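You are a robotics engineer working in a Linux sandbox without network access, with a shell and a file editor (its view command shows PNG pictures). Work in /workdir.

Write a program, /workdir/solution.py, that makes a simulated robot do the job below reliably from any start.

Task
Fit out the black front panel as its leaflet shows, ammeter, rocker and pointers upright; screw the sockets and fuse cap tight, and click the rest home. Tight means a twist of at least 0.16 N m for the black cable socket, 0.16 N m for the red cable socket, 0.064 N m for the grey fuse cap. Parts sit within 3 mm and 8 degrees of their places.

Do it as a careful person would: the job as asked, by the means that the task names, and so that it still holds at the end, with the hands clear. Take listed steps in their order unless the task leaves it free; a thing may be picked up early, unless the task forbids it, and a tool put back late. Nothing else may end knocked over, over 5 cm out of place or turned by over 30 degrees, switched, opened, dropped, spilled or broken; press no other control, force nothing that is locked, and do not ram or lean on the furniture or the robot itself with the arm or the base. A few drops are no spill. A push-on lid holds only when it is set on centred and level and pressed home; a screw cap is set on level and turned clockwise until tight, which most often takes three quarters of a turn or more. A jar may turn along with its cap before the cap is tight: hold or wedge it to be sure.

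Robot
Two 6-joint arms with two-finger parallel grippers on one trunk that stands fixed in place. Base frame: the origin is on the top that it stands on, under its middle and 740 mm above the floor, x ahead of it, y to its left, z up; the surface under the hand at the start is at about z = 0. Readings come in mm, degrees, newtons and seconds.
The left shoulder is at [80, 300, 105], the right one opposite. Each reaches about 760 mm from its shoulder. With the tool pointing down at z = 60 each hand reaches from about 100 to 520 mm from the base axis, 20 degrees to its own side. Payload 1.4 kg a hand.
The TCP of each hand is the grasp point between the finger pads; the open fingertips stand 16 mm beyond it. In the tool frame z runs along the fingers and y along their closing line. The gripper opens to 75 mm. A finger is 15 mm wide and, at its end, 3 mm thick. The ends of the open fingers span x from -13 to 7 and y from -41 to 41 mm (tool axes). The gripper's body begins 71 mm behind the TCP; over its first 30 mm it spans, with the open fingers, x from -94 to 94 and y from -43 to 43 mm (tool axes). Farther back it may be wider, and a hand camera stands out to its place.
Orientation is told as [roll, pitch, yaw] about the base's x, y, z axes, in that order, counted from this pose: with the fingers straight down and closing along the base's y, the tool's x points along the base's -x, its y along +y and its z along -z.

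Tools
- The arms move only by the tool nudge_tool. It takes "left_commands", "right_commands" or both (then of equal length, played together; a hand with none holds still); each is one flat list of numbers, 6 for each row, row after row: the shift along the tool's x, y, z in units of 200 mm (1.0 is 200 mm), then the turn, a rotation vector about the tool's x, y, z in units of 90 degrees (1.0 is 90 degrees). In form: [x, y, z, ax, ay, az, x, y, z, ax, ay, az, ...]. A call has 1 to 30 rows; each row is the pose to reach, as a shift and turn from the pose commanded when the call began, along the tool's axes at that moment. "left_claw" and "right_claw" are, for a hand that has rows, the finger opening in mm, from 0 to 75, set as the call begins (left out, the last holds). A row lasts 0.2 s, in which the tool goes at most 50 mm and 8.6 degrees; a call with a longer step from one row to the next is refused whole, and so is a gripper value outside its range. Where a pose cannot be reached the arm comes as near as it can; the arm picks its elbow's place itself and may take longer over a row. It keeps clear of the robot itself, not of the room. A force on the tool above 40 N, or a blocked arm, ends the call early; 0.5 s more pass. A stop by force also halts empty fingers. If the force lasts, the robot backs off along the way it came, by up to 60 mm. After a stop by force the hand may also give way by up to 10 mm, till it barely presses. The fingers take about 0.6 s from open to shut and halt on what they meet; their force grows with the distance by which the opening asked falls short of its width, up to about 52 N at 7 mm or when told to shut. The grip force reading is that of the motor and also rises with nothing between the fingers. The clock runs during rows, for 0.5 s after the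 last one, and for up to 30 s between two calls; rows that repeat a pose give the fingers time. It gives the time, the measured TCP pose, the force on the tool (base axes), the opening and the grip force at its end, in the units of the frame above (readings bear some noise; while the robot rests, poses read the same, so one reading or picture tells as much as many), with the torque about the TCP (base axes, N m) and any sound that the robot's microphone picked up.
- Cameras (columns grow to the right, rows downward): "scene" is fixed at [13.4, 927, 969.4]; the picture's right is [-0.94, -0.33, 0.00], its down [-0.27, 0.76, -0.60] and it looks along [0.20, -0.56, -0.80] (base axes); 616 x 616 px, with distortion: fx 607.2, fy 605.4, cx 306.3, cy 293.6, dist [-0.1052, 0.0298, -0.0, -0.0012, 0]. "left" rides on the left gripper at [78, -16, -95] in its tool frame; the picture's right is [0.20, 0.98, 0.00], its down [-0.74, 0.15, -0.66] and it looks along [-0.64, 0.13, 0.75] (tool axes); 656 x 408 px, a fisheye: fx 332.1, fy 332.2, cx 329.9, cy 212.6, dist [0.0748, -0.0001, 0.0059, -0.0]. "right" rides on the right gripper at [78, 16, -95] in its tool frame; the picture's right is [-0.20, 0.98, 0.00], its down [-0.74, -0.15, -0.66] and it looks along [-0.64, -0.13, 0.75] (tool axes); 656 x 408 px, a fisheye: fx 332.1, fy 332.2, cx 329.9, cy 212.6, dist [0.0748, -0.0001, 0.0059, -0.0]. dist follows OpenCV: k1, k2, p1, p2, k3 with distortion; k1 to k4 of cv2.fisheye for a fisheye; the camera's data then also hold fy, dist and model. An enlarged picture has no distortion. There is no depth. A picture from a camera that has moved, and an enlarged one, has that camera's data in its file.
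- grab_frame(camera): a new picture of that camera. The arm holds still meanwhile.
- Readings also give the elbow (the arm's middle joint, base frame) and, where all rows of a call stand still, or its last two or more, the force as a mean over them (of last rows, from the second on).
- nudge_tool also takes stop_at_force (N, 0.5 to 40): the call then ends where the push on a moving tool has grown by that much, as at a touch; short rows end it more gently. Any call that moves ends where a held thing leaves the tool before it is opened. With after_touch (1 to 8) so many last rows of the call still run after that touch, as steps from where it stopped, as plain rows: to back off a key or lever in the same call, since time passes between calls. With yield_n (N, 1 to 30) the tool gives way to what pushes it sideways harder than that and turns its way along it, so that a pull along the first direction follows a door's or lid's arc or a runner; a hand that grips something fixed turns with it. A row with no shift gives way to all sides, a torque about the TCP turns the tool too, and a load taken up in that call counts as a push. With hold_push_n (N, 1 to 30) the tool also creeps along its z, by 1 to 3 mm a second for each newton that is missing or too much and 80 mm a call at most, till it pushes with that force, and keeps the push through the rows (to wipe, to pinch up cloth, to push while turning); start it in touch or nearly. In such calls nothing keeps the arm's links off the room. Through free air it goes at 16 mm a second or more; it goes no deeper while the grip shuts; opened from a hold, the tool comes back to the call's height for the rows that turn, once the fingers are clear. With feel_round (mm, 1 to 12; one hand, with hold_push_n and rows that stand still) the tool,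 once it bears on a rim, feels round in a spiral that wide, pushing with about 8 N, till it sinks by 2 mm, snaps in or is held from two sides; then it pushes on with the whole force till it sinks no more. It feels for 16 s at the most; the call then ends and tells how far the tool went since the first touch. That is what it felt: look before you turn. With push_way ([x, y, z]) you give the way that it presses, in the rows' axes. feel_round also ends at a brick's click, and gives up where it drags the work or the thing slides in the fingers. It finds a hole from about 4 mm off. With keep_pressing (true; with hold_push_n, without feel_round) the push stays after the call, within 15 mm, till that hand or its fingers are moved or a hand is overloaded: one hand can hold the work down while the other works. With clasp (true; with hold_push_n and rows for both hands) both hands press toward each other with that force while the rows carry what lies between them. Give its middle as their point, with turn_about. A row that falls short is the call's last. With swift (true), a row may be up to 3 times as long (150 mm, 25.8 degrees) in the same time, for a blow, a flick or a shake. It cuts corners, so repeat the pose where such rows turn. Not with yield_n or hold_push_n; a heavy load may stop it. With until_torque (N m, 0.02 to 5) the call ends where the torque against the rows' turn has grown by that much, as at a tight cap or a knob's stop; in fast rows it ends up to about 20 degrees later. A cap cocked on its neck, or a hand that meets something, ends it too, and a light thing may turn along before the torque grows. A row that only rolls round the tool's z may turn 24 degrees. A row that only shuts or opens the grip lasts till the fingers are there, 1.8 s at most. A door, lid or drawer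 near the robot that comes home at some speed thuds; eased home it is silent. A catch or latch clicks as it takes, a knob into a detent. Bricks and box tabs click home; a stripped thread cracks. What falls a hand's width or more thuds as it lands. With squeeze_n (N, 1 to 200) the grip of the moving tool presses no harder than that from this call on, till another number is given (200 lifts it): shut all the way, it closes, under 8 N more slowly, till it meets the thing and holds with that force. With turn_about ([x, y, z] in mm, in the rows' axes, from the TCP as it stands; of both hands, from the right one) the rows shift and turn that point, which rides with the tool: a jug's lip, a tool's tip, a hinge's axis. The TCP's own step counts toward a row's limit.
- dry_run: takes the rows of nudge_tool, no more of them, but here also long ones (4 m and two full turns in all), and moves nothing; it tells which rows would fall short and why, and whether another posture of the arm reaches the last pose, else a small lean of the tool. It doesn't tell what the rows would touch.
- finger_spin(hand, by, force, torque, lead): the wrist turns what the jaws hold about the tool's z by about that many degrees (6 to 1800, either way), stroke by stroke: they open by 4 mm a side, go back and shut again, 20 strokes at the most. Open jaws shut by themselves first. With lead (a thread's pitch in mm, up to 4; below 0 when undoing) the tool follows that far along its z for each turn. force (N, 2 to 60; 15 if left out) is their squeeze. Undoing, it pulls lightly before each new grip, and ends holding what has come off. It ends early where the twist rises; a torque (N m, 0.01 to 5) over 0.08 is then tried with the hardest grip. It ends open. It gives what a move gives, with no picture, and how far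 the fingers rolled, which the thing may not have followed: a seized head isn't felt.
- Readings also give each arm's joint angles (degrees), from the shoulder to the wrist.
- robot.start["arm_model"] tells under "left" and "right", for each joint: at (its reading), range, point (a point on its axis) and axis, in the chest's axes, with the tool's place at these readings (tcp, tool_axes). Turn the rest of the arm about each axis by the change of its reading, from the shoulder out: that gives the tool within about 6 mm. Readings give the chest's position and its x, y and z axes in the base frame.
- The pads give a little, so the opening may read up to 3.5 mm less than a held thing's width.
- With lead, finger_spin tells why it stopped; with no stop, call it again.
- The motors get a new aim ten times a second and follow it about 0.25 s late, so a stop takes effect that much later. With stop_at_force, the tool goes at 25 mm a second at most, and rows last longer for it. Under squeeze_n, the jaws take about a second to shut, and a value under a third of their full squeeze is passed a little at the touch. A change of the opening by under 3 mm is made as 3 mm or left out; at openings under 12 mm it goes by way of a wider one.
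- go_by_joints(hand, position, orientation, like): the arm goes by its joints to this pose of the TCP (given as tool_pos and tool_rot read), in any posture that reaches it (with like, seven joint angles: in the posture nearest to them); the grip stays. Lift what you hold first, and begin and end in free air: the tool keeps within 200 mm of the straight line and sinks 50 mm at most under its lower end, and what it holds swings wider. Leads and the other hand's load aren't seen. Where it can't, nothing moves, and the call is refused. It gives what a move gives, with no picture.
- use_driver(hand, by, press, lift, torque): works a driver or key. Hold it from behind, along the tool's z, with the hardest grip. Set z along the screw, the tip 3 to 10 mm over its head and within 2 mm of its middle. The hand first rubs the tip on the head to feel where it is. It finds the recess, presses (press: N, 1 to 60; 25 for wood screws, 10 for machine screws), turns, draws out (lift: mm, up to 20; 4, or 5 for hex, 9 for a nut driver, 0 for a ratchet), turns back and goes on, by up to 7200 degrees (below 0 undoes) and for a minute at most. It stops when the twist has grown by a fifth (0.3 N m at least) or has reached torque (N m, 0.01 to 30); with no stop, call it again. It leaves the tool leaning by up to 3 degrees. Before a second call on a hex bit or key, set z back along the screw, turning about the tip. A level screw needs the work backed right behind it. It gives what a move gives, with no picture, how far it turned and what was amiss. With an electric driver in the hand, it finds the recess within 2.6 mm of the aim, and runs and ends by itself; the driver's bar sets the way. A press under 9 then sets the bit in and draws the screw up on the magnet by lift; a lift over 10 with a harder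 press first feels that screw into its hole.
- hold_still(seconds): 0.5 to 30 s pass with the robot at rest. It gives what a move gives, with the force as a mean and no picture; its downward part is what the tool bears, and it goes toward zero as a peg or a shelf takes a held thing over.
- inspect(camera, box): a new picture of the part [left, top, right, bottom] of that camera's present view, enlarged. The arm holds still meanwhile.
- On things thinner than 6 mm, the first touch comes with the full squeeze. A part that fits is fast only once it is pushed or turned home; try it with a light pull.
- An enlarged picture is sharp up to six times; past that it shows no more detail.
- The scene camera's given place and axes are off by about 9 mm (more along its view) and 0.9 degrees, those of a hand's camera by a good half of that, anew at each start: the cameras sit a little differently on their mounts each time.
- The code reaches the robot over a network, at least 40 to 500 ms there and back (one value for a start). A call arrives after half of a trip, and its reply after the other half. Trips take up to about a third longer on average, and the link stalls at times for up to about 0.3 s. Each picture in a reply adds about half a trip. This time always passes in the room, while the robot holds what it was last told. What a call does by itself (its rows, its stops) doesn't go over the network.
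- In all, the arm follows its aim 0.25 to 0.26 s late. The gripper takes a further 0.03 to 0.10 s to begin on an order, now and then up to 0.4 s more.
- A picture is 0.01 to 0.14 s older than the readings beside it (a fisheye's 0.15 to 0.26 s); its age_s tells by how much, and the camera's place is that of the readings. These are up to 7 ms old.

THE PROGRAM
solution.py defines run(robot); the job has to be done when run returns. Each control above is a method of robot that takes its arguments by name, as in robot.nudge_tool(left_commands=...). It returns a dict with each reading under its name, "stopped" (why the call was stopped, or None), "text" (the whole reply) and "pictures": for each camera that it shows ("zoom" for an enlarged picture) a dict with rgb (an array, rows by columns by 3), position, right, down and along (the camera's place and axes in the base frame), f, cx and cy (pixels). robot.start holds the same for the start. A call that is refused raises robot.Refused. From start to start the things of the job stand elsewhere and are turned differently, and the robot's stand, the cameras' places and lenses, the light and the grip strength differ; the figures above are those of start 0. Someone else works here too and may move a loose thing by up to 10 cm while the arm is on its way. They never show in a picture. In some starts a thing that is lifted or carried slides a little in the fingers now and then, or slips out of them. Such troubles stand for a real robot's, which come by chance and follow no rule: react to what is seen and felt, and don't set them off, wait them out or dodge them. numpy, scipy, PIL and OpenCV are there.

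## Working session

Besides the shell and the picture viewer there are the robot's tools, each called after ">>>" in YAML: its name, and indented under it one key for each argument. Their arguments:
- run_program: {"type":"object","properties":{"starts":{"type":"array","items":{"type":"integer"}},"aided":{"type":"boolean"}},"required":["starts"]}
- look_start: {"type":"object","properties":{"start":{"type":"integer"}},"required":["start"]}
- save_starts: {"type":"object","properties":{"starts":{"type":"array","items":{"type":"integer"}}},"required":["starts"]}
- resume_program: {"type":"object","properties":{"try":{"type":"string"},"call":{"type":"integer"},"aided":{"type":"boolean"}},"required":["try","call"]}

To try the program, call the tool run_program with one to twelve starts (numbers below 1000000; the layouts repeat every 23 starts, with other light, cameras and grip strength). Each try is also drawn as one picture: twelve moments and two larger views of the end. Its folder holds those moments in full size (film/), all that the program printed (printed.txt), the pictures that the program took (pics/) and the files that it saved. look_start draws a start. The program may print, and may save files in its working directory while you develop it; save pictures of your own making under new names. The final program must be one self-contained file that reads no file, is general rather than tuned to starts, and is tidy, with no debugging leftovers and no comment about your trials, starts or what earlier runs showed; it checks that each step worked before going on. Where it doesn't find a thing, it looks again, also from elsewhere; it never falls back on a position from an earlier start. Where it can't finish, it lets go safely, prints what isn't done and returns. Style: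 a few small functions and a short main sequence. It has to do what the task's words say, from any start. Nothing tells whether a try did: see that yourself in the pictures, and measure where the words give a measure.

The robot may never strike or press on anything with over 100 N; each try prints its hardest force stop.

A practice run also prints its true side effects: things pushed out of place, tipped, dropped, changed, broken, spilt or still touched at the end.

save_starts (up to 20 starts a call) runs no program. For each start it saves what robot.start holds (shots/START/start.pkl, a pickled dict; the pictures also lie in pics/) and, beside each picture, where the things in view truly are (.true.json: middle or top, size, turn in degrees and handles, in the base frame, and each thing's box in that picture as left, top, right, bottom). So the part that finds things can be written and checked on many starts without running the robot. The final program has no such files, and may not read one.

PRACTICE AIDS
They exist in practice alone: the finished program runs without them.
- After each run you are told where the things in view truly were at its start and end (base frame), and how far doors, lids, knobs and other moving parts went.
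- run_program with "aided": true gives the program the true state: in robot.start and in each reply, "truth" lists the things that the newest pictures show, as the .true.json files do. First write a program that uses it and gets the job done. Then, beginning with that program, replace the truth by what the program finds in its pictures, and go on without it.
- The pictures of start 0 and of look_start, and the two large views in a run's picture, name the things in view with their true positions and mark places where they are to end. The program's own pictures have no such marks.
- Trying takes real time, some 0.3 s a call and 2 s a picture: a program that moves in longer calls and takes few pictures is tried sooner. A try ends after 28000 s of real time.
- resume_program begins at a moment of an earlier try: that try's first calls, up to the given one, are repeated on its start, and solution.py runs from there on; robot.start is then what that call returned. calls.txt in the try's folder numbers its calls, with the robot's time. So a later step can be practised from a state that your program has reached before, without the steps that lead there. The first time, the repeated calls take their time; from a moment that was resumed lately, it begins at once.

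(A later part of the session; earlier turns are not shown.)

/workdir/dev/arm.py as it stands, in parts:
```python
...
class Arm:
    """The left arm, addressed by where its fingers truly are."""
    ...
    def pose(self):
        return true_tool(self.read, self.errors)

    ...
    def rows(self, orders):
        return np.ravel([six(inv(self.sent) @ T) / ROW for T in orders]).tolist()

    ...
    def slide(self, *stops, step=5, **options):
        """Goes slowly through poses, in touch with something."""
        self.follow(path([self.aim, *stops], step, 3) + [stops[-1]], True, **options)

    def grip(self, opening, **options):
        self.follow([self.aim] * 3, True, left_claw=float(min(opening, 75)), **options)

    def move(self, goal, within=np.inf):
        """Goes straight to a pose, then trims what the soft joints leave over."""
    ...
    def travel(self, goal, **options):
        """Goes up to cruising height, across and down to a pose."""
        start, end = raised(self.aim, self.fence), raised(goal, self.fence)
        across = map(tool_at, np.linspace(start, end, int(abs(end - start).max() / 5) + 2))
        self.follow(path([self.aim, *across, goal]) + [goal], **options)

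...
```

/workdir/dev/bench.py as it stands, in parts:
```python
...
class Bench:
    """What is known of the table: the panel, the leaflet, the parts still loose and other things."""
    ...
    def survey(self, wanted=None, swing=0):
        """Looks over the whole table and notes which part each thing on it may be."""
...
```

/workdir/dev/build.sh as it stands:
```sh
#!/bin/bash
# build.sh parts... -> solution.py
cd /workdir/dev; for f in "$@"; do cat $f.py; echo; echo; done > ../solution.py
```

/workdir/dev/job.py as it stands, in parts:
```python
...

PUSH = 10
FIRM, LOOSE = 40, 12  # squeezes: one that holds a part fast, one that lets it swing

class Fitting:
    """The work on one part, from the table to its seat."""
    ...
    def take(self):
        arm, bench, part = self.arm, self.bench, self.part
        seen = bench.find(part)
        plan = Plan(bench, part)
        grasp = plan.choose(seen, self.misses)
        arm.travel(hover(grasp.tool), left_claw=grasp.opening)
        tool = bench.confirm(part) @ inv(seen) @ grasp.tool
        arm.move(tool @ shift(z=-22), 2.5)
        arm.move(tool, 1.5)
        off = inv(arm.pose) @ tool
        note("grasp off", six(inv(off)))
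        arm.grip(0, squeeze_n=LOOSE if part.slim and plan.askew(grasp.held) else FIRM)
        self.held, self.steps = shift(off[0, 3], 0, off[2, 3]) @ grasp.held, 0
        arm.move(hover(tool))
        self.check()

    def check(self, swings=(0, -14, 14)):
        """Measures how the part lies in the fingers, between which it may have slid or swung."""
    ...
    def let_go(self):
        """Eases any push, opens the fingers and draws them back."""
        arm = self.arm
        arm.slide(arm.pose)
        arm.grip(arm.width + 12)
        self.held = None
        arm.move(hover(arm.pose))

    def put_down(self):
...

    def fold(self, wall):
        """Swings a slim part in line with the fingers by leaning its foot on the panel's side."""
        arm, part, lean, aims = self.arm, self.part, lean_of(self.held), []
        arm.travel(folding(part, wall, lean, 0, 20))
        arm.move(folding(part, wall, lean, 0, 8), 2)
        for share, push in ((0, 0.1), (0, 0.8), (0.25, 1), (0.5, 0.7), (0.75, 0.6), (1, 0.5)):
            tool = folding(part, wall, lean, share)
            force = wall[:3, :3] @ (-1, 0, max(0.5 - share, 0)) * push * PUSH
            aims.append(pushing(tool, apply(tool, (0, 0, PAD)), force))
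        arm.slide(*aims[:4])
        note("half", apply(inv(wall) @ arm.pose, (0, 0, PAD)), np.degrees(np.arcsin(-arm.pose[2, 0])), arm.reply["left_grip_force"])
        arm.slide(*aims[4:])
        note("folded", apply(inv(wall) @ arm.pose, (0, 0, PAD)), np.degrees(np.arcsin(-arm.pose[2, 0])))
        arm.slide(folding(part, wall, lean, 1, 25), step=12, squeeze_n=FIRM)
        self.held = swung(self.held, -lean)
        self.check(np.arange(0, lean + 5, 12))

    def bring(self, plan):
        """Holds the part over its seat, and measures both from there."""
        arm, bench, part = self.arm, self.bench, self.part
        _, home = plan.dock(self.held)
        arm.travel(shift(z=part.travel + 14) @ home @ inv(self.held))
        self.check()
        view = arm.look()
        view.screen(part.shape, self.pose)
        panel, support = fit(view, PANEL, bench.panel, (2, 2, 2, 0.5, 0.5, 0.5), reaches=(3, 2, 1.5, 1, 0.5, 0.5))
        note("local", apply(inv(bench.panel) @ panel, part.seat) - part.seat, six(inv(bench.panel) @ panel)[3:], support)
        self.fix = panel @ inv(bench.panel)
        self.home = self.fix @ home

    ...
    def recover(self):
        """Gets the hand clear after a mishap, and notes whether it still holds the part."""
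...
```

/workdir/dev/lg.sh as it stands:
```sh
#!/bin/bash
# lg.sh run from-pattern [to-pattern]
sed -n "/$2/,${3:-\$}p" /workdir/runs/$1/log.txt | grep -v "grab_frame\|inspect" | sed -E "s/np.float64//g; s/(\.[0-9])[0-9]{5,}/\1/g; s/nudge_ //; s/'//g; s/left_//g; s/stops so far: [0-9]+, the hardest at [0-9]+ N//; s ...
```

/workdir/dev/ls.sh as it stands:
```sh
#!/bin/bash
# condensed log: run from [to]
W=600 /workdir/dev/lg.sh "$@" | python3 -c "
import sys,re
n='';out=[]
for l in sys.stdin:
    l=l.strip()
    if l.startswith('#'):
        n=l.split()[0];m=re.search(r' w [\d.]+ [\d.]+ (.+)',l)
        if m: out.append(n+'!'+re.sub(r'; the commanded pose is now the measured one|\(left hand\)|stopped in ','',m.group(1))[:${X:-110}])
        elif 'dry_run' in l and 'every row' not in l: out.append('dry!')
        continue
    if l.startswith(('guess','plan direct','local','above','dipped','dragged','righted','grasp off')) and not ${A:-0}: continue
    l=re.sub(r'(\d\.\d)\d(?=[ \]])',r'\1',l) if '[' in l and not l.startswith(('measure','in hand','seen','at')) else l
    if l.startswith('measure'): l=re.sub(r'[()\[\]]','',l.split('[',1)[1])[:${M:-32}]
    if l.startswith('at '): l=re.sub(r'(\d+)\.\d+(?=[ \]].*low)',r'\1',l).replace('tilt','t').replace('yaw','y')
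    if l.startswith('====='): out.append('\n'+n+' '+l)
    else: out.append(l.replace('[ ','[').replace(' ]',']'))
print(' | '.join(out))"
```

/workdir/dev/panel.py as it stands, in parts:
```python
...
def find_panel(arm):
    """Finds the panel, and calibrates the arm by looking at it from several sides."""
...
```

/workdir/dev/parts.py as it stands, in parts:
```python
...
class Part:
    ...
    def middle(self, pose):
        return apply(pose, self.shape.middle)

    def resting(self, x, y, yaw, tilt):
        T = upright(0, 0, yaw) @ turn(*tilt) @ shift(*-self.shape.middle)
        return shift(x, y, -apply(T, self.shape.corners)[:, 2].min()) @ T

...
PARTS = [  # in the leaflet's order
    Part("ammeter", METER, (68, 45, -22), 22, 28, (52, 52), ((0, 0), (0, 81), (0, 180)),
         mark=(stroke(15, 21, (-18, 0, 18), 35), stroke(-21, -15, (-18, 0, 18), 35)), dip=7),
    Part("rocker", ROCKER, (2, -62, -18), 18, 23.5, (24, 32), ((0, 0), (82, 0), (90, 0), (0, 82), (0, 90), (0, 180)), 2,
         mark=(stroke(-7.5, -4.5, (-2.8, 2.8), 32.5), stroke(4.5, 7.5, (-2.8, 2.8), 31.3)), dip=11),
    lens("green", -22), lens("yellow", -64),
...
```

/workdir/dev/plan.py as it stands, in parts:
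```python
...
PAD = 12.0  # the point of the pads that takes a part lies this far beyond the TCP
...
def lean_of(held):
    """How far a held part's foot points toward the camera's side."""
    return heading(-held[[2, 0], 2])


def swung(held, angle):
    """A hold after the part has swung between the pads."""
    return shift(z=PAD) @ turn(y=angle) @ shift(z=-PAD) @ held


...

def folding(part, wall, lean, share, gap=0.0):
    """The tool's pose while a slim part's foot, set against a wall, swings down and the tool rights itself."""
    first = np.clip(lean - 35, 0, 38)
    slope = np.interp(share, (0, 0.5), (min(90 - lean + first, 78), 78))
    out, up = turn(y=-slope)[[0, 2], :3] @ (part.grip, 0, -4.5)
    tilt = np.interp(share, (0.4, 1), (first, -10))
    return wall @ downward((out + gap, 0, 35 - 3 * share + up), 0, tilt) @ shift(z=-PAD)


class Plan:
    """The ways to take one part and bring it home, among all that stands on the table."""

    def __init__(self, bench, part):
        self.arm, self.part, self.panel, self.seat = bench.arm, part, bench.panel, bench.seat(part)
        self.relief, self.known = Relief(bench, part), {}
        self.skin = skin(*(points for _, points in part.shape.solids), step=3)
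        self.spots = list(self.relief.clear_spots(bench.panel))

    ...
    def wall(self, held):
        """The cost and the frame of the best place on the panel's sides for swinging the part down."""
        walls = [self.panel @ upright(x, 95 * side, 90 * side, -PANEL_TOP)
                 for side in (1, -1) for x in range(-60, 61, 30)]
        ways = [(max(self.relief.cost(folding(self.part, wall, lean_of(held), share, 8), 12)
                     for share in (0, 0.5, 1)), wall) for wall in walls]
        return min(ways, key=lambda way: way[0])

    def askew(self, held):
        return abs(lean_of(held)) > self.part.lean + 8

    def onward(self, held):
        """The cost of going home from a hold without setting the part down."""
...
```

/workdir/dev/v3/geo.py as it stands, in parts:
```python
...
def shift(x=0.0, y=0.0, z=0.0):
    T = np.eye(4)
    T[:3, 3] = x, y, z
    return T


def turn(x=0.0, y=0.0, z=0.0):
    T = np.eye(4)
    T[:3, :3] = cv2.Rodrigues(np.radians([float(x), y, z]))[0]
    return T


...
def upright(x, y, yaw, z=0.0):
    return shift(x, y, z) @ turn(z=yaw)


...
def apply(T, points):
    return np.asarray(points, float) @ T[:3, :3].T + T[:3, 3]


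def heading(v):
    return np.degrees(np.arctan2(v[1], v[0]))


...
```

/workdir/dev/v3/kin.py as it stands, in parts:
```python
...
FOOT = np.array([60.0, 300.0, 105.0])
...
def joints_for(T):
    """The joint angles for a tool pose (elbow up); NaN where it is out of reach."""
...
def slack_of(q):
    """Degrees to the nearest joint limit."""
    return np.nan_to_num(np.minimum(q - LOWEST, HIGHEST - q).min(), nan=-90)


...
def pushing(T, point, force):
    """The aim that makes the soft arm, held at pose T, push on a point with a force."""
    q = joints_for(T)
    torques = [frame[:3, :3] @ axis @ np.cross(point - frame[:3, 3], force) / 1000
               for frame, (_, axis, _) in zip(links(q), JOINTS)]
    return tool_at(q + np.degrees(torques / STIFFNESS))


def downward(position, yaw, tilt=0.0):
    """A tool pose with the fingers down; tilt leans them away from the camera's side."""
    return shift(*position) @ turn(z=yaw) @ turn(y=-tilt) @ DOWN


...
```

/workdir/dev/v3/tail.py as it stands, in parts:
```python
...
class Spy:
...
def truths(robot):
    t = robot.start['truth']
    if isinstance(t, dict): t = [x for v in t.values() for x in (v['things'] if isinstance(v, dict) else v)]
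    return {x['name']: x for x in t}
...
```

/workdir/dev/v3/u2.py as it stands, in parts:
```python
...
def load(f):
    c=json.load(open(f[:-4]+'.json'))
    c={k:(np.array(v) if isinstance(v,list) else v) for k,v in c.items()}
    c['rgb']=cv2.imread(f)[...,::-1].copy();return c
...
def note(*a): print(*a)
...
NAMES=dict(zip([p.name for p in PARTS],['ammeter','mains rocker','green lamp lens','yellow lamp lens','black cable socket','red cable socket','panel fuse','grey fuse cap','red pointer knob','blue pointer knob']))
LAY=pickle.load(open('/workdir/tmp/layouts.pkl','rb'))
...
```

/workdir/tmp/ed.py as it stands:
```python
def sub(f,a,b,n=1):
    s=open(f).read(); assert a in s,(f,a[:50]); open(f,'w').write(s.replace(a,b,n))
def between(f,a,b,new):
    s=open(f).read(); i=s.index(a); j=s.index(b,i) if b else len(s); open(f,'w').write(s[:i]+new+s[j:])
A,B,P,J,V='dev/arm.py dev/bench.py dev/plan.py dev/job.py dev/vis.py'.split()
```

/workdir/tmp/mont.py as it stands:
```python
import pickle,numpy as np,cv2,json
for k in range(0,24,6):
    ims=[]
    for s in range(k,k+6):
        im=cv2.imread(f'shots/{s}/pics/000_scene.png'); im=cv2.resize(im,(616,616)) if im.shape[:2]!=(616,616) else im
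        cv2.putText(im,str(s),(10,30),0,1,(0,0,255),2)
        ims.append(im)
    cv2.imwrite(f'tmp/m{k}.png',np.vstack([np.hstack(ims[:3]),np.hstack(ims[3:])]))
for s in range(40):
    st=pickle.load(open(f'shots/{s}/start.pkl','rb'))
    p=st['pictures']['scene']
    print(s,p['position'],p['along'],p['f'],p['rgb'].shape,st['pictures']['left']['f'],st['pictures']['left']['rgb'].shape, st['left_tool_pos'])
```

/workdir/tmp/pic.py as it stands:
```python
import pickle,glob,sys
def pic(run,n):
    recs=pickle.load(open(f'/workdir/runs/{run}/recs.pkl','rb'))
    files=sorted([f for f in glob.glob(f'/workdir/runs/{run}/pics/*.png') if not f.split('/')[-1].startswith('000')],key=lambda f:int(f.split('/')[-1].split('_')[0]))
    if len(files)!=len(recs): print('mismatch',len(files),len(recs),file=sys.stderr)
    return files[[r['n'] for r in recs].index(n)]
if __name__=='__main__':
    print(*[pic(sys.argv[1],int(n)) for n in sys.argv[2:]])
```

```bash
cd /workdir; cat dev/mont.py; python3 - <<'E'
import pickle,glob,numpy as np
recs=pickle.load(open('runs/024_start4/recs.pkl','rb'))
for r in recs[:60]:
    print(r['n'],np.round(r['camera'][:3,3]).astype(int),'dist' in r['lens'],end=' | ')
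import pickle
print(pickle.load(open('tmp/pan.pkl','rb')))
E
```

```text
import sys,cv2,numpy as np
# mont.py out cols scale files...
out,cols,sc=sys.argv[1],int(sys.argv[2]),float(sys.argv[3]);fs=sys.argv[4:]
ims=[cv2.imread(f) for f in fs]
H=max(i.shape[0] for i in ims);W=max(i.shape[1] for i in ims)
o=[]
for f,i in zip(fs,ims):
    c=np.zeros((H,W,3),np.uint8);c[:i.shape[0],:i.shape[1]]=i
    c=cv2.resize(c,None,fx=sc,fy=sc,interpolation=cv2.INTER_AREA if sc<1 else cv2.INTER_CUBIC)
    cv2.putText(c,f.split('/')[-1][:-4][:28],(4,14),0,.5,(255,0,255),1,cv2.LINE_AA);o.append(c)
while len(o)%cols:o.append(o[0]*0)
cv2.imwrite(out,np.vstack([np.hstack(o[k:k+cols]) for k in range(0,len(o),cols)]))
2 [167 308 271] True | 4 [303 311 235] True | 6 [372 323 254] True | 8 [340 238 225] True | 10 [297 187 219] True | 12 [330 358 245] True | 14 [257 443 193] True | 16 [198 353 202] True | 18 [ 86 223 245] True | 20 [192 134 275] True | 22 [294 202 267] True | 24 [272 156 257] True | 26 [235 327 301] True | 28 [248 460 249] True | 30 [244 433 274] True | 32 [126 375 245] True | 34 [ 62 269 221] True | 36 [416 171 193] False | 38 [412 128 152] False | 43 [411 127 141] False | 50 [107 434 215] False | 52 [108 468 151] False | 57 [109 468 150] False | 66 [300 275 177] False | 74 [173 476 201] False | 77 [172 532 158] False | 85 [173 529 148] False | 94 [301 273 178] False | 101 [110 435 212] False | 103 [107 488 154] False | 108 [107 487 150] False | 115 [302 275 177] False | 121 [197 565 221] False | 123 [482  73 224] False | 125 [308 104 221] False | 127 [ 85 227 243] True | 129 [193 131 277] True | 131 [290 199 266] True | 133 [274 160 256] True | 135 [236 325 304] True | 137 [249 460 249] True | 139 [242 434 275] True | 141 [127 370 245] True | 143 [ 64 271 218] True | 145 [ 81 136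 210] False | 148 [124 103 155] False | 153 [127 106 150] False | 162 [303 275 179] False | 169 [107 437 191] False | 171 [405 430 177] False | 174 [531 111 196] False | 176 [ 87 227 237] True | 178 [194 133 275] True | 180 [290 201 267] True | 182 [274 157 257] True | 184 [238 327 302] True | 186 [246 459 248] True | 188 [245 434 276] True | 190 [123 371 244] True | 192 [ 63 273 221] True | {0: array([325., 450.]), 1: array([275., 400.]), 2: array([375., 400.]), 3: array([375., 400.]), 4: array([375., 350.]), 5: array([375., 350.]), 6: array([375., 400.]), 7: array([375., 400.]), 8: array([375., 300.]), 9: array([325., 450.]), 10: array([375., 300.]), 11: array([375., 450.]), 12: array([375., 400.]), 13: array([375., 400.]), 14: array([375., 400.]), 15: array([325., 250.]), 16: array([325., 450.]), 17: array([375., 400.]), 18: array([375., 350.]), 19: array([375., 400.]), 20: array([375., 400.]), 21: array([325., 250.]), 22: array([375., 450.])}
```

```bash
cd /workdir; python3 dev/mont.py tmp/m.png 2 1.0 $(python3 tmp/pic.py 024_start4 20 24 125 192)
```

```text
(no output)
```

View /workdir/tmp/m.png

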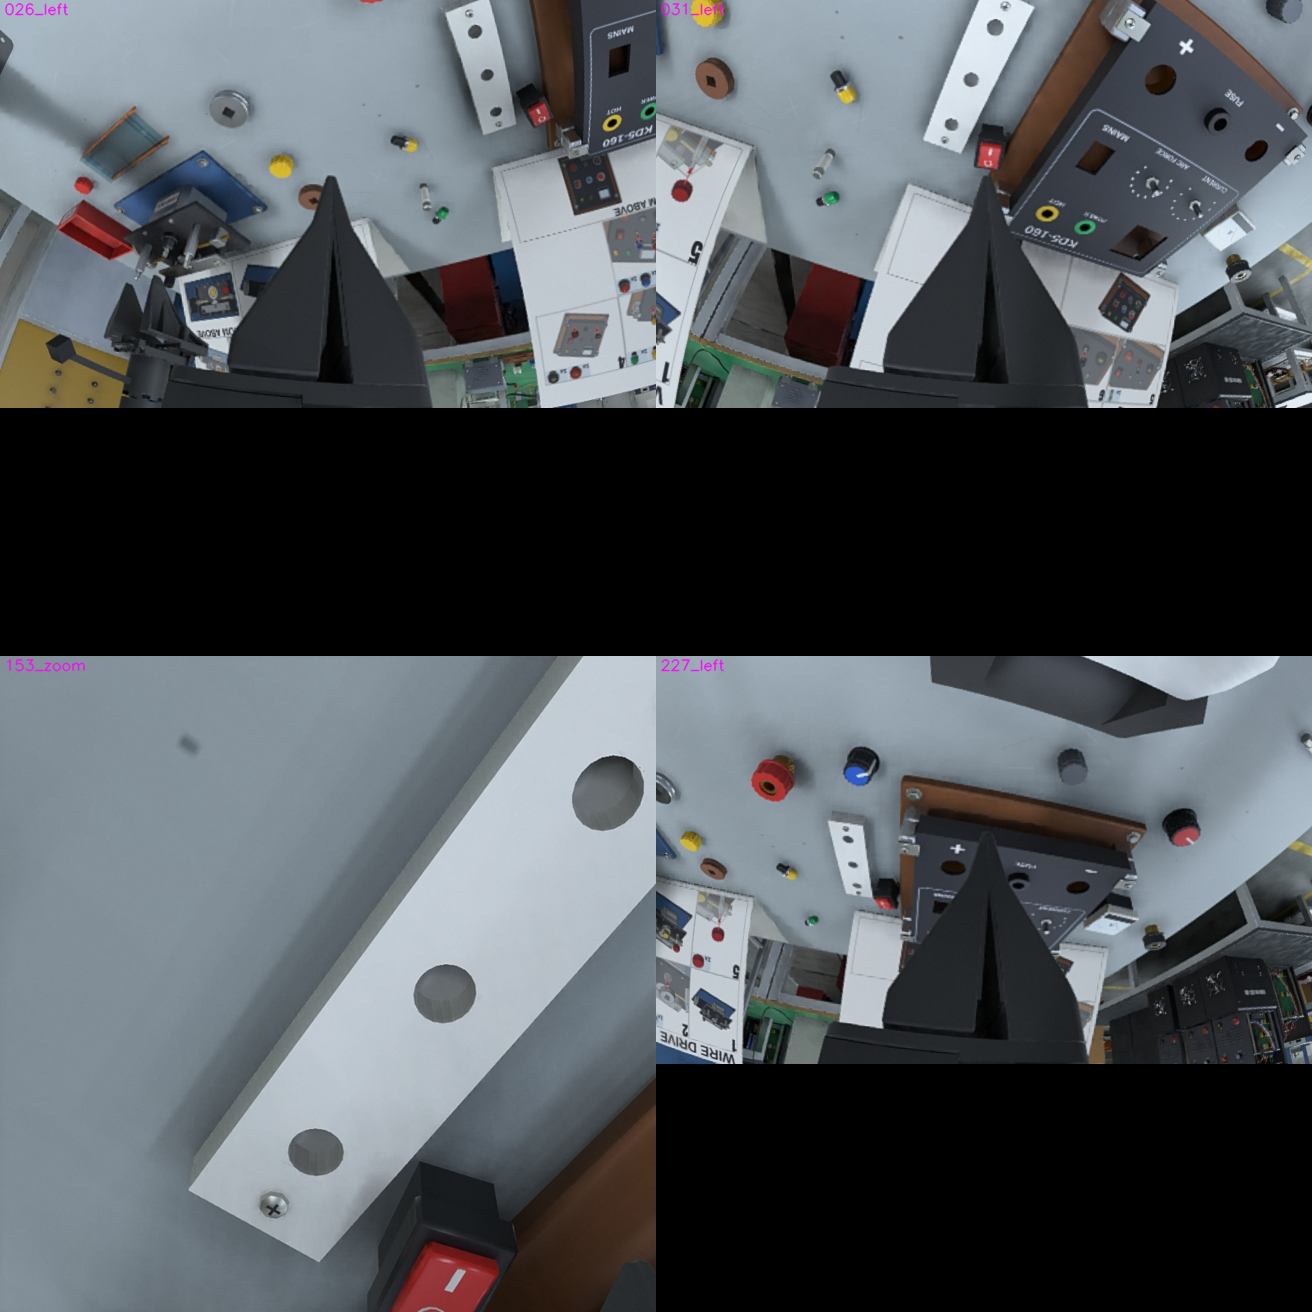

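```bash
cd /workdir; python3 - <<'E'
import pickle,glob,numpy as np
for run in sorted(glob.glob('runs/024_start*')):
    C=pickle.load(open(run+'/calls.pkl','rb'));o=[]
    for i,(n,nm,k,r) in enumerate(C):
        if nm=='nudge_tool' and k.get('left_claw')==0 and 'squeeze_n' in k:
            r2=next(x[3] for x in C[i+1:] if x[1]=='nudge_tool')
            o.append(f"{k['squeeze_n']}:{r['left_width']}/{r['left_grip_force']}>{r2['left_width']}/{r2['left_grip_force']}")
    print(run,' '.join(o))
C=pickle.load(open('runs/024_start0/calls.pkl','rb'))
for n,nm,k,r in C:
    if n in (165,166,168,169,170,180,190,202): print(n,nm,r.get('left_joint angles'),r.get('left_tool_pos'),r.get('left_tool_rot'),r['text'][:500] if nm=='dry_run' else [l for l in r['text'].split('\n') if 'reach' in l])
E
dev/ls.sh 023_start0 "===== green" "/===== yellow/" | cut -c1-1500
```

```text
runs/024_start0 40:8.7/37.8>8.7/38.1 12:9.0/14.4>9.0/15.1 8:9.0/18.2>9.0/18.9 20:8.7/35.1>8.7/35.3 12:9.3/9.6>9.3/9.3 12:9.0/17.5>9.0/17.1
runs/024_start13 40:8.5/36.7>8.5/36.7 12:9.2/9.3>9.2/9.5 12:8.8/28.5>8.8/28.0 8:9.0/11.7>8.8/32.7 8:9.0/6.6>9.2/7.9 20:8.8/22.6>8.8/21.8 12:9.5/6.2>8.8/29.3 12:9.2/7.5>9.2/7.6 12:13.0/9.6>13.0/9.1 8:13.2/3.2>13.0/9.9 20:12.8/13.9>12.8/16.6 12:13.0/13.5>12.8/13.0 12:13.2/5.8>12.8/13.0
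runs/024_start16 40:8.6/37.0>8.6/36.8 40:8.6/37.1>8.6/37.4 40:8.6/37.8>8.6/37.3 12:14.8/12.6>14.8/12.7 12:12.9/15.0>12.9/14.4 8:12.9/11.9>12.9/12.0 20:12.5/16.6>12.5/16.9
runs/024_start30 40:8.6/38.3>8.6/38.1 40:8.6/38.3>8.6/37.4 40:8.6/38.2>8.6/38.4 40:8.6/36.4>8.6/36.6 20:8.9/19.6>8.9/19.7 20:8.7/27.8>8.6/27.9 12:8.9/12.5>8.9/12.5 12:9.1/2.6>9.1/10.0 12:15.4/1.6>14.8/12.4 12:13.1/5.8>12.7/13.9 8:12.7/10.8>12.7/11.0 20:12.7/16.6>12.7/16.3 12:12.7/14.3>12.7/13.9 12:14.6/2.1>13.1/7.2
runs/024_start4 40:8.6/40.1>8.6/39.7 12:8.8/27.8>8.8/28.9 8:8.6/26.9>8.6/27.3 20:8.8/18.8>8.8/19.1 12:9.1/8.4>9.1/8.5 12:8.8/32.2>8.8/32.9 12:8.9/13.9>8.9/13.9 12:14.6/12.8>14.6/12.8 12:12.8/12.7>12.8/12.4 8:13.0/8.1>13.0/7.6
runs/024_start9 40:8.5/38.3>8.5/38.4 12:8.8/19.8>8.8/19.8 8:9.0/11.0>9.0/11.2 20:8.6/33.4>8.6/32.9 12:9.2/11.3>9.2/11.1 40:8.6/37.2>8.5/37.4 12:13.0/13.2>13.0/13.7 8:14.9/6.1>14.9/5.8 8:12.8/11.2>12.8/11.5 40:12.6/38.1>12.6/37.7 20:14.6/18.1>14.6/18.3 20:12.8/16.3>12.6/16.6 12:12.8/14.0>12.8/14.6 12:12.8/14.9>12.8/14.1
165 nudge_tool [9.9, -8.6, 0.0, 111.5, 82.6, 95.9, 2.2] [226.4, 286.8, 135.2] [6.1, 5.3, -7.7] []
166 nudge_tool [-39.7, -30.9, 0.0, 130.1, 80.7, 87.9, 34.0] [156.3, 340.0, 112.3] [-1.7, 1.1, 73.7] ["left hand out of reach, approached as far as the arm can: row 21 (row 21: the arm would meet the robot's body; short by 24.0 mm and 0.0 degrees)"]
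168 dry_run None None None left hand would fall short: row 1 (row 1: the arm would meet the robot's body; short by 92.0 mm and 10.0 degrees; no clear posture reaches the last pose from here)
169 dry_run None None None left hand would fall short: row 1 (row 1: the arm would meet the robot's body; short by 90.0 mm and 10.0 degrees; no clear posture reaches the last pose from here)
170 dry_run None None None left hand would fall short: row 1 (row 1: the arm would meet the robot's body; short by 91.0 mm and 8.0 degrees; no clear posture reaches the last pose from here)
180 dry_run None None None left hand would fall short: row 1 (row 1: the arm would meet the robot's body; short by 93.0 mm and 8.0 degrees; no clear posture reaches the last pose from here)
190 dry_run None None None left hand would fall short: row 1 (row 1: the arm would meet the robot's body; short by 62.0 mm and 64.0 degrees; no clear posture reaches the last pose from here; it does with the tool turned by [-10.0, 28.0, -3.0] degrees about the base axes)
202 nudge_tool [-39.7, -31.1, 0.0, 130.0, 81.4, 87.9, 34.1] [154.5, 338.6, 113.4] [-1.6, 1.4, 73.7] ["left hand out of reach, approached as far as the arm can: row 1 (row 1: the arm would meet the robot's body; short by 6.0 mm and 0.0 degrees)"]

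 ===== green lens | green lens 0.15 fuse cap 0.12 fu | leaflet [150. 12. -50. 0. 0. -3.] | green lens 0.14 fuse cap 0.1 fus | leaflet [153. 12. -50. 0. 0. -2.] | green lens 0.18 fuse cap 0.12 fu | leaflet [153. 12. -50. 0. 0. -2.] | green lens 0.08 fuse 0.06 fuse c | fuse 0.14 | MISHAP the green lens is not to be found | leaflet [150. 12. -50. 0. 0. -3.] | green lens 0.22 fuse cap 0.11 ye | leaflet [153. 12. -50. 0. 0. -2.] | green lens 0.08 fuse 0.07 fuse c | leaflet [153. 12. -50. 0. 0. -2.] | green lens 0.12 fuse cap 0.07 fu | MISHAP the green lens is not to be found | leaflet [150. 12. -50. 0. 0. -3.] | green lens 0.06 yellow lens 0.06 | leaflet [153. 12. -50. 0. 0. -2.] | green lens 0.08 fuse 0.07 fuse c | leaflet [153. 12. -50. 0. 0. -2.] | green lens 0.07 fuse 0.05 fuse c | fuse 0.14 | MISHAP the green lens is not to be found | leaflet [150. 12. -50. 0. 0. -3.] | green lens 0.08 fuse 0.07 fuse c | leaflet [153. 12. -50. 0. 0. -2.] | green lens 0.13 fuse cap 0.08 fu | leaflet [153. 12. -50. 0. 0. -2.] | green lens 0.07 fuse 0.05 fuse c | fuse 0.13 | MISHAP the green lens is not to be found | leaflet [150. 12. -50. 0. 0. -3.] | green lens 0.14 fuse cap 0.11 fu | leaflet [153. 12. -50. 0. 0. -2.] | green lens 0.08 fuse 0.08 fuse c | leaflet [153. 12. -50. 0. 0. -2.] | green lens 0.09 fuse cap 0.07 fu | fuse 0.14 | MISHAP the green lens is not to be found | leaflet [150. 12. -50. 0. 0. -3.] | green lens 0.15 fuse cap 0.12 fu | leaflet [150. 12. -50. 0. 0. -3.] | fuse 0.06 
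#541 ===== yellow lens
```

```bash
cd /workdir; ls shots | head -40 | tr '\n' ' '; ls shots/0 shots/0/pics; cat tmp/p1.py | head -50; python3 - <<'E'
import json,glob
d=json.load(open(sorted(glob.glob('shots/0/pics/*scene*.true.json'))[0])); print(type(d)); 
t=d if isinstance(d,list) else d.get('things')
print(t[0]); print([x['name'] for x in t])
E
```

```text
0 1 10 11 12 13 14 15 16 17 18 19 2 20 21 22 23 24 25 26 27 28 29 3 30 31 32 33 34 35 36 37 38 39 4 5 6 7 8 9 shots/0:
pics
start.pkl

shots/0/pics:
000_left.json
000_left.png
000_left.true.json
000_right.json
000_right.png
000_right.true.json
000_scene.json
000_scene.png
000_scene.true.json
exec(open('/workdir/dev/u2.py').read())
note=lambda *a:None
class FA:
    errors=USUAL_ERRORS
    def can_reach(s,T,*a):
        d=T[:3,3]-FOOT;rel=abs(wrap(heading(-T[:,0])-heading(d)));tilt=np.degrees(np.arcsin(-T[2,0]));r=norm(d[:2])
        tab={0:[180,180,150,110,100,110,110,120],-10:[150,150,130,100,100,100,110,120],-20:[130,130,120,100,90,100,110,120],-30:[110,110,110,110,90,90,100,110],-40:[90,90,100,100,100,90,90,110]}
        if -80<wrap(heading(-T[:,0])-heading(d))<-25: r+=20
        return r>=tab[int(np.clip(round(tilt/10),-4,0)*10)][min(int(round(rel/15)),7)]-5
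PAN=pickle.load(open('/workdir/tmp/pan.pkl','rb'))
def setup(k):
    b=Bench(FA(),upright(*PAN[k],0,50));t=LAY[k].get('panel leaflet');b.leaflet=upright(*t['centre'][:2],t['yaw']+90)@shift(-92) if t else b.panel@shift(154,52,-50)
    for p in [p for p in PARTS if NAMES[p.name] in LAY[k]]:
        t=LAY[k][NAMES[p.name]];tilt=(0,0) if t['tilt']<20 else ((0,95) if 'lens' in p.name else (82,0))
        b.places[p]=p.resting(*t['centre'][:2],t['yaw']+(0 if 'lens' in p.name else 90),tilt)
    return b
def way(b,p):
    steps=''
    for i in range(5):
        pl=Plan(b,p)
        try: g=pl.choose(b.places[p],0)
        except Mishap: return steps+'X'
        steps+=f'{np.degrees(np.arcsin(-g.tool[2,0])):.0f}({g.cost:.0f})'
        steps+='e'*int(abs(g.held[1,2])>.7);on=pl.onward(g.held); st=pl.stopover(g.held) if on>15 else (np.inf,)
        if on<st[0]: return steps+('F' if pl.askew(g.held) else '')+(f'[{on:.0f}]' if on>10 else '')
        b.places[p]=st[2];steps+=f'>{np.degrees(np.arcsin(-st[1][2,0])):.0f}>'
    return steps+'?'
if __name__=='__main__':
  for k in map(int,sys.argv[1:]):
    b=setup(k);t0=time.time();out=[]
    for p in [p for p in PARTS if NAMES[p.name] in LAY[k]]:
        out.append(p.name[:3]+':'+way(b,p));b.loose.remove(p);del b.places[p]
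    print(k,round(time.time()-t0),' '.join(out),flush=True)
<class 'dict'>
{'name': 'panel fuse', 'centre': [250.0, 160.0, 19.0], 'size': [10.0, 10.0, 38.0], 'yaw': 104.0, 'tilt': 0, 'foot_top_z': [0.0, 38.0], 'box': [316, 243, 322, 258]}
['panel fuse', 'ammeter', 'mains rocker', 'green lamp lens', 'yellow lamp lens', 'black cable socket', 'red cable socket', 'grey fuse cap', 'red pointer knob', 'blue pointer knob', 'red scrap tray', 'red guard knob', 'panel leaflet', 'drive leaflet', 'worn drive roller', 'yellow roller knob']
```

```bash
cd /workdir; sed -n 1,80p dev/u2.py; cat > tmp/q1.py <<'E'
exec(open('/workdir/dev/u2.py').read())
for k in range(23):
    o=[]
    for p in PARTS:
        t=LAY[k].get(NAMES[p.name])
        if not t: o.append(p.name+'?');continue
        r=norm(np.array(t['centre'][:2])-FOOT[:2])
        if r<150 or r>470: o.append(f"{p.name}{[int(c) for c in t['centre'][:2]]} r{r:.0f} t{t['tilt']} y{t['yaw']:.0f}")
    print(k,'; '.join(o),'| lying:',[p.name for p in PARTS if LAY[k].get(NAMES[p.name],{'tilt':0})['tilt']>20])
E
python3 tmp/q1.py
```

```text
import pickle,json,glob,sys,time
for f in ('geo','kin','vis','models'): exec(open(f'/workdir/dev/{f}.py').read())
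np.set_printoptions(precision=2,suppress=True,linewidth=170)
def campose(c):
    T=np.eye(4);T[:3,:3]=Rotation.from_matrix(np.array([c['right'],c['down'],c['along']]).T).as_matrix();T[:3,3]=c['position'];return T
def toolpose(r):
    T=shift(*r['left_tool_pos']);T[:3,:3]=Rotation.from_euler('xyz',r['left_tool_rot'],degrees=True).as_matrix()@np.diag([-1.,1,-1]);return T
def load(f):
    c=json.load(open(f[:-4]+'.json'))
    c={k:(np.array(v) if isinstance(v,list) else v) for k,v in c.items()}
    c['rgb']=cv2.imread(f)[...,::-1].copy();return c
def save(f,im): cv2.imwrite(f,np.ascontiguousarray(im[...,::-1]))
def draw(view,items,s=2,box=None,im=None):
    im=view.lens['rgb'] if im is None else im;o=np.zeros(2)
    if box is not None: im=im[max(box[1],0):box[3],max(box[0],0):box[2]];o=np.maximum(box[:2],0)
    im=cv2.resize(im,None,fx=s,fy=s,interpolation=cv2.INTER_CUBIC)
    for sh,T in items:
        for u in view.edges(sh,T)[1]: cv2.circle(im,tuple(np.round(((u-o+.5)*s-.5)*16).astype(int)),12,(255,0,255),-1,cv2.LINE_AA,4)
    return im
def tile(ims,cols):
    H=max(i.shape[0] for i in ims);W=max(i.shape[1] for i in ims);o=[]
    for i in ims:
        c=np.zeros((H,W,3),np.uint8);c[:i.shape[0],:i.shape[1]]=i;o.append(c)
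    while len(o)%cols:o.append(o[0]*0)
    return np.vstack([np.hstack(o[k:k+cols]) for k in range(0,len(o),cols)])

from scipy.spatial import cKDTree
def fit_params(build,x0,sig,reaches=(2,1,.6,.4,.3),step=.02,verbose=True):
    """build(x)-> list of (view,shape,pose)"""
    x0=np.array(x0,float);x=x0.copy();sig=np.array(sig,float)
    for reach in reaches:
        data=[]
        for v,sh,T in build(x):
            m=match_edges(v,sh,T,reach);p,n,aim,w,spread=m
            u=v.pixels(apply(T,p));data.append((u+n*(aim-(u*n).sum(1))[:,None],n,w,spread))
        def res(x):
            o=[]
            for (v,sh,T),(m,n,w,spread) in zip(build(x),data):
                _,u,a,_=v.edges(sh,T)
                f=lambda n:np.c_[n[:,0]**2-n[:,1]**2,2*n[:,0]*n[:,1]]*15
                _,i=cKDTree(np.c_[u,f(a)]).query(np.c_[m,f(n)]);o.append(((m-u[i])*a[i]).sum(1)*np.sign((a[i]*n).sum(1))/spread)
            return np.concatenate(o)
        w=np.concatenate([d[2] for d in data]);e=res(x)
        J=np.array([np.clip((res(x+step*d)-e)/step,-60,60) for d in np.eye(len(x))]).T;dx=np.zeros(len(x));Pm=np.diag(3/sig**2)
        for _ in range(8):
            t=w/(1+(e+J@dx)**2);dx=-np.linalg.solve((J.T*t)@J+Pm,(J.T*t)@e+Pm@(x-x0))
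        x+=dx
    if verbose: print('support',np.mean(w*(abs(e+J@dx)<2)).round(2),'sd',np.sqrt(np.diag(inv((J.T*t)@J+Pm))))
    return x
for f in ('parts','match','arm','panel','bench','plan'): exec(open(f'/workdir/dev/{f}.py').read())
def note(*a): print(*a)
def views_of(run,final=True,only=None):
    """Views of a run, with the last calibration."""
    recs=pickle.load(open(f'/workdir/runs/{run}/recs.pkl','rb'))
    files=[f for f in sorted(glob.glob(f'/workdir/runs/{run}/pics/*.png'),key=lambda f:int(f.split('/')[-1].split('_')[0])) if not f.split('/')[-1].startswith('000')]
    files=files[:len(recs)]
    V=[];E=np.r_[recs[-1]['errors'],-2,0,0][:19]
    for r,f in zip(recs,files):
        if only is not None and r['n'] not in only: continue
        lens=dict(r['lens'],rgb=cv2.imread(f)[...,::-1].copy())
        cam,pose=r['camera'],r['pose']
        if final:
            M=inv(pose)@cam@inv(motion(r['errors'][10:16]));pose=true_tool(r['read'],E);cam=pose@M@motion(E[10:16])
        v=View(lens,cam,[(FINGERS[s],pose@shift(y=s*r['width']/2)) for s in FINGERS]);v.tag=r['tag'];v.n=r['n'];v.pose=pose;v.file=f;v.width=r['width'];V.append(v)
    return V
def rect(v,P,z,xr,yr,s=2):
    xs=np.arange(xr[1],xr[0],-1/s);ys=np.arange(yr[1],yr[0],-1/s)
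    c=apply(P,np.stack(np.meshgrid(xs,ys,[z],indexing='ij'),-1).reshape(-1,3))
    u=v.pixels(c).reshape(len(xs),-1,2).astype(np.float32)
    im=cv2.remap(v.lens['rgb'],u[...,0],u[...,1],cv2.INTER_CUBIC)
    for x in range(-1000,1000,50):
        i=int((xr[1]-x)*s);j=int((yr[1]-x)*s)
        if 0<=i<im.shape[0]: im[i,::4]=(255,0,255);cv2.putText(im,str(x),(0,i),0,.35,(255,255,0))
        if 0<=j<im.shape[1]: im[::4,j]=(255,0,255);cv2.putText(im,str(x),(j,10),0,.35,(255,255,0))
    return im
NAMES=dict(zip([p.name for p in PARTS],['ammeter','mains rocker','green lamp lens','yellow lamp lens','black cable socket','red cable socket','panel fuse','grey fuse cap','red pointer knob','blue pointer knob']))
LAY=pickle.load(open('/workdir/tmp/layouts.pkl','rb'))
def cover(V,P):
    for v in V: v.cover(FIXTURE,P);v.cover(STAND,np.eye(4))
    return V
0 green lens[132, 339] r82 t95 y52; black socket[409, 738] r560 t0 y-79 | lying: ['green lens', 'yellow lens']
1 green lens[128, 370] r98 t95 y124; red socket? | lying: ['rocker', 'green lens', 'yellow lens']
2 ammeter[459, 660] r537 t0 y-153; yellow lens[557, 190] r509 t95 y-82; fuse[161, 247] r114 t0 y-8 | lying: ['rocker', 'green lens', 'yellow lens']
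3 ammeter[462, 580] r490 t0 y-86; fuse[580, 112] r553 t0 y34 | lying: ['rocker', 'green lens', 'yellow lens']
4 green lens[572, 80] r557 t95 y132; black socket[445, 615] r497 t0 y146; fuse[508, 76] r501 t0 y142 | lying: ['green lens', 'yellow lens']
5  | lying: ['rocker', 'green lens', 'yellow lens']
6 green lens[170, 205] r145 t95 y74; fuse cap[396, 657] r490 t0 y169; red knob[442, 662] r526 t0 y-91; blue knob[172, 365] r129 t0 y-169 | lying: ['rocker', 'green lens', 'yellow lens']
7 green lens[183, 288] r124 t95 y-118 | lying: ['rocker', 'green lens', 'yellow lens']
8 red socket[595, 26] r601 t0 y-66; blue knob[503, 13] r528 t0 y-162 | lying: ['rocker', 'green lens', 'yellow lens']
9  | lying: ['rocker', 'green lens', 'yellow lens']
10 green lens[588, 80] r572 t95 y-167 | lying: ['rocker', 'green lens', 'yellow lens']
11 ammeter[406, 647] r490 t0 y-41; rocker[521, 185] r475 t0 y-88; fuse cap[498, 662] r568 t0 y-161 | lying: ['green lens', 'yellow lens']
12 ammeter[455, 608] r501 t0 y-50; rocker[508, 102] r490 t82 y-163; black socket[194, 343] r141 t0 y-135; fuse[487, 524] r482 t0 y47; blue knob[132, 184] r137 t0 y-106 | lying: ['rocker', 'green lens', 'yellow lens']
13 green lens[205, 334] r149 t95 y94; red socket[168, 222] r133 t0 y102 | lying: ['rocker', 'green lens', 'yellow lens']
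14 yellow lens[472, 531] r472 t95 y-43; black socket[466, 671] r550 t0 y-76; fuse[500, 111] r479 t0 y-81 | lying: ['rocker', 'green lens', 'yellow lens']
15 rocker[310, -105] r476 t82 y-169; red socket[447, 14] r481 t0 y-54 | lying: ['rocker', 'green lens', 'yellow lens']
16 green lens[173, 227] r135 t95 y108; yellow lens[159, 412] r149 t95 y29; black socket[377, 707] r516 t0 y147; fuse cap[433, 590] r472 t0 y-149; blue knob[202, 281] r143 t0 y158 | lying: ['green lens', 'yellow lens']
17 ammeter[462, 567] r483 t0 y151; green lens[522, 114] r498 t95 y-80; red knob[367, 672] r482 t0 y98; blue knob[128, 380] r105 t0 y-142 | lying: ['green lens', 'yellow lens']
18 rocker[508, 27] r525 t82 y138; yellow lens[493, 97] r478 t95 y-71; fuse cap[120, 423] r137 t0 y-92; red knob[458, 577] r485 t0 y23; blue knob[185, 299] r125 t0 y64 | lying: ['rocker', 'green lens', 'yellow lens']
19 yellow lens[485, 566] r501 t95 y70; black socket[150, 333] r96 t0 y-102; blue knob[187, 273] r130 t0 y89 | lying: ['rocker', 'green lens', 'yellow lens']
20 ammeter[449, 603] r493 t0 y-72; rocker[523, 108] r501 t82 y-154; red socket[144, 179] r147 t0 y-169 | lying: ['rocker', 'green lens', 'yellow lens']
21 green lens[178, 215] r145 t95 y145 | lying: ['rocker', 'green lens', 'yellow lens']
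22 ammeter[441, 604] r487 t0 y-152; rocker[526, 123] r498 t82 y-13; black socket[364, 662] r473 t0 y73; fuse cap[389, 718] r532 t0 y-154; blue knob[162, 408] r149 t0 y-5 | lying: ['rocker', 'green lens', 'yellow lens']
```

```bash
cd /workdir; mkdir -p dev/v4; cp dev/*.py dev/v4/; cat > tmp/e.py <<'E'
exec(open('/workdir/tmp/ed.py').read())
between(P,'def folding(','class Plan:','''def folding(part, wall, lean, share, gap=0.0):
    """The tool's pose, fingertips on the panel's side, as the panel's lower edge levers a slim part down."""
    first = np.clip(lean - 35, 0, 38)
    slope = np.radians(90 - lean + first)
    low = min(30 + (part.grip - 4) * np.sin(slope) - 5 * np.cos(slope), 46)
    return wall @ downward((7 + gap, 0, low + share * (46 - low)), 0, first - share * (first + 8)) @ shift(z=-PAD)


''')
between(J,'    def fold(self, wall):','    def bring(','''    def fold(self, wall):
        """Swings a slim part in line with the fingers by pushing its foot under the panel's edge."""
        arm, part, lean, aims = self.arm, self.part, lean_of(self.held), []
        arm.travel(folding(part, wall, lean, 0, part.grip + 10))
        arm.move(folding(part, wall, lean, 0, part.grip), 2)
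        push = min(4 + 0.6 * arm.reply["left_grip_force"], 16)
        for share, force in ((0, (-0.2, 0, 0.1)), (0, (-1, 0, 0.2)), (0.5, (-1, 0, 0.1)), (1, (-1, 0, 0))):
            tool = folding(part, wall, lean, share)
            aims.append(pushing(tool, apply(tool, (0, 0, PAD)), push * wall[:3, :3] @ force))
        arm.slide(*aims[:2])
        note("half", apply(inv(wall) @ arm.pose, (0, 0, PAD)), np.degrees(np.arcsin(-arm.pose[2, 0])), arm.reply["left_grip_force"])
        arm.slide(*aims[2:])
        note("folded", apply(inv(wall) @ arm.pose, (0, 0, PAD)), np.degrees(np.arcsin(-arm.pose[2, 0])))
        arm.slide(folding(part, wall, lean, 1, 25), step=12)
        arm.grip(0, squeeze_n=FIRM)
        self.held = swung(self.held, -lean)
        self.check(np.arange(0, lean + 5, 12))

''')
sub(J,'''PUSH = 10
FIRM, LOOSE = 40, 12  # squeezes: one that holds a part fast, one that lets it swing''','''FIRM = 40  # the squeeze that holds a part fast
BITE = 1.8''')
sub(J,'''        arm.grip(0, squeeze_n=LOOSE if part.slim and plan.askew(grasp.held) else FIRM)
''','''        if part.slim and plan.askew(grasp.held) and plan.onward(grasp.held) < np.inf:
            arm.grip(part.widths[0] - BITE, squeeze_n=200)
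        else:
            arm.grip(0, squeeze_n=FIRM)
''')
E
python3 tmp/e.py
cat > dev/e14.py <<'E'
import traceback
def topple(w):
    arm, part = w.arm, w.part
    plan = Plan(w.bench, part); spot = plan.spots[0]
    if abs(lean_of(w.held)) > 40: return w.put_down()
    tool = downward(spot + (0, 0, 0), heading(spot - FOOT) + 90, lean_of(w.held) + 40); T = tool @ w.held
    tool = shift(*spot[:2] - part.middle(T)[:2], 2 - apply(T, part.shape.corners)[:, 2].min()) @ tool
    arm.travel(shift(z=20) @ tool); arm.move(tool); w.let_go()
    w.bench.places[part] = part.resting(*spot[:2], 0, (0, 90))
def probe(robot):
    arm = Arm(robot); rng = np.random.default_rng(1); data = []
    arm.travel(downward(FOOT + (200, 0, 20), 0), left_claw=25)
    for claw, count in ((25, 2500), (70, 500)):
        arm.grip(claw); n = 0
        while n < count:
            b = rng.uniform(-80, 80); r = rng.uniform(70, 190); z = rng.choice([rng.uniform(5, 35), rng.uniform(5, 150)])
            T = downward(apply(upright(*FOOT[:2], b), (r, 0, z)), b + rng.uniform(-130, 130), 0)
            T = shift(*T[:3, 3]) @ turn(z=b) @ turn(y=rng.uniform(-10, 50)) @ turn(x=rng.normal() * 12) @ turn(z=-b) @ shift(*-T[:3, 3]) @ T @ shift(z=-PAD)
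            q = joints_for(T)
            if slack_of(q) < 2: continue
            n += 1; text = robot.dry_run(left_commands=arm.rows([T]))['text']
            data.append((claw, T, q, text))
        pickle.dump(data, open('probe.pkl', 'wb'))
def run(robot):
    global BITE
    t = truths(robot)
    if 'green lamp lens' in t and abs(t['green lamp lens']['centre'][0] - 132) < 2: return probe(robot)
    robot = Spy(robot); arm = Arm(robot)
    panel = find_panel(arm); bench = Bench(arm, panel); bench.survey()
    for part in (PARTS[2], PARTS[3], PARTS[6]):
        for BITE in (1.8, 2.4) if part is not PARTS[6] else (1.8, 2.4, 1.4):
            w = Fitting(bench, part); note('=====', part.name, BITE)
            try:
                for _ in range(4):
                    w.take(); plan = Plan(bench, part)
                    if not plan.askew(w.held): topple(w)
                    elif plan.onward(w.held) == np.inf: w.put_down()
                    else:
                        l0 = lean_of(w.held); g = arm.reply['left_grip_force'], arm.width; w.fold(plan.wall(w.held)[1])
                        note('RESULT', part.name, BITE, g, l0, lean_of(w.held), apply(inv(w.held), (0, 0, PAD)), arm.reply['left_grip_force'], arm.width)
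                        topple(w); break
            except Lost: break
            except Mishap as m: note('MISHAP', m); w.recover(); arm.grip(60)
            except Exception: note('CRASH', traceback.format_exc()[-700:].replace('\n', ' ')); return
E
cat > tmp/q2.py <<'E'
exec(open('/workdir/dev/u2.py').read())
for r in (180,280,400):
  for yaw in (90,-90,0,180):
    print(r,yaw,[round(float(slack_of(joints_for(downward(FOOT*(1,1,0)+(r,0,30),yaw,t))))) for t in (-40,-20,0,20,40)])
E
python3 tmp/q2.py; dev/build.sh geo kin vis models parts match arm panel bench plan job tail e14; python3 -c "import solution"
```

```text
180 90 [26, 31, 32, 23, 0]
180 -90 [26, 31, 32, 23, 0]
180 0 [6, 20, 34, 28, 13]
180 180 [-62, -62, -62, -62, -62]
280 90 [26, 33, 34, 25, 9]
280 -90 [26, 33, 34, 25, 9]
280 0 [-10, 11, 33, 46, 26]
280 180 [-62, -62, -62, -62, -62]
400 90 [17, 24, 26, 24, 15]
400 -90 [17, 24, 26, 24, 15]
400 0 [-90, -90, 19, 50, 50]
400 180 [-62, -62, -62, -62, -90]
```

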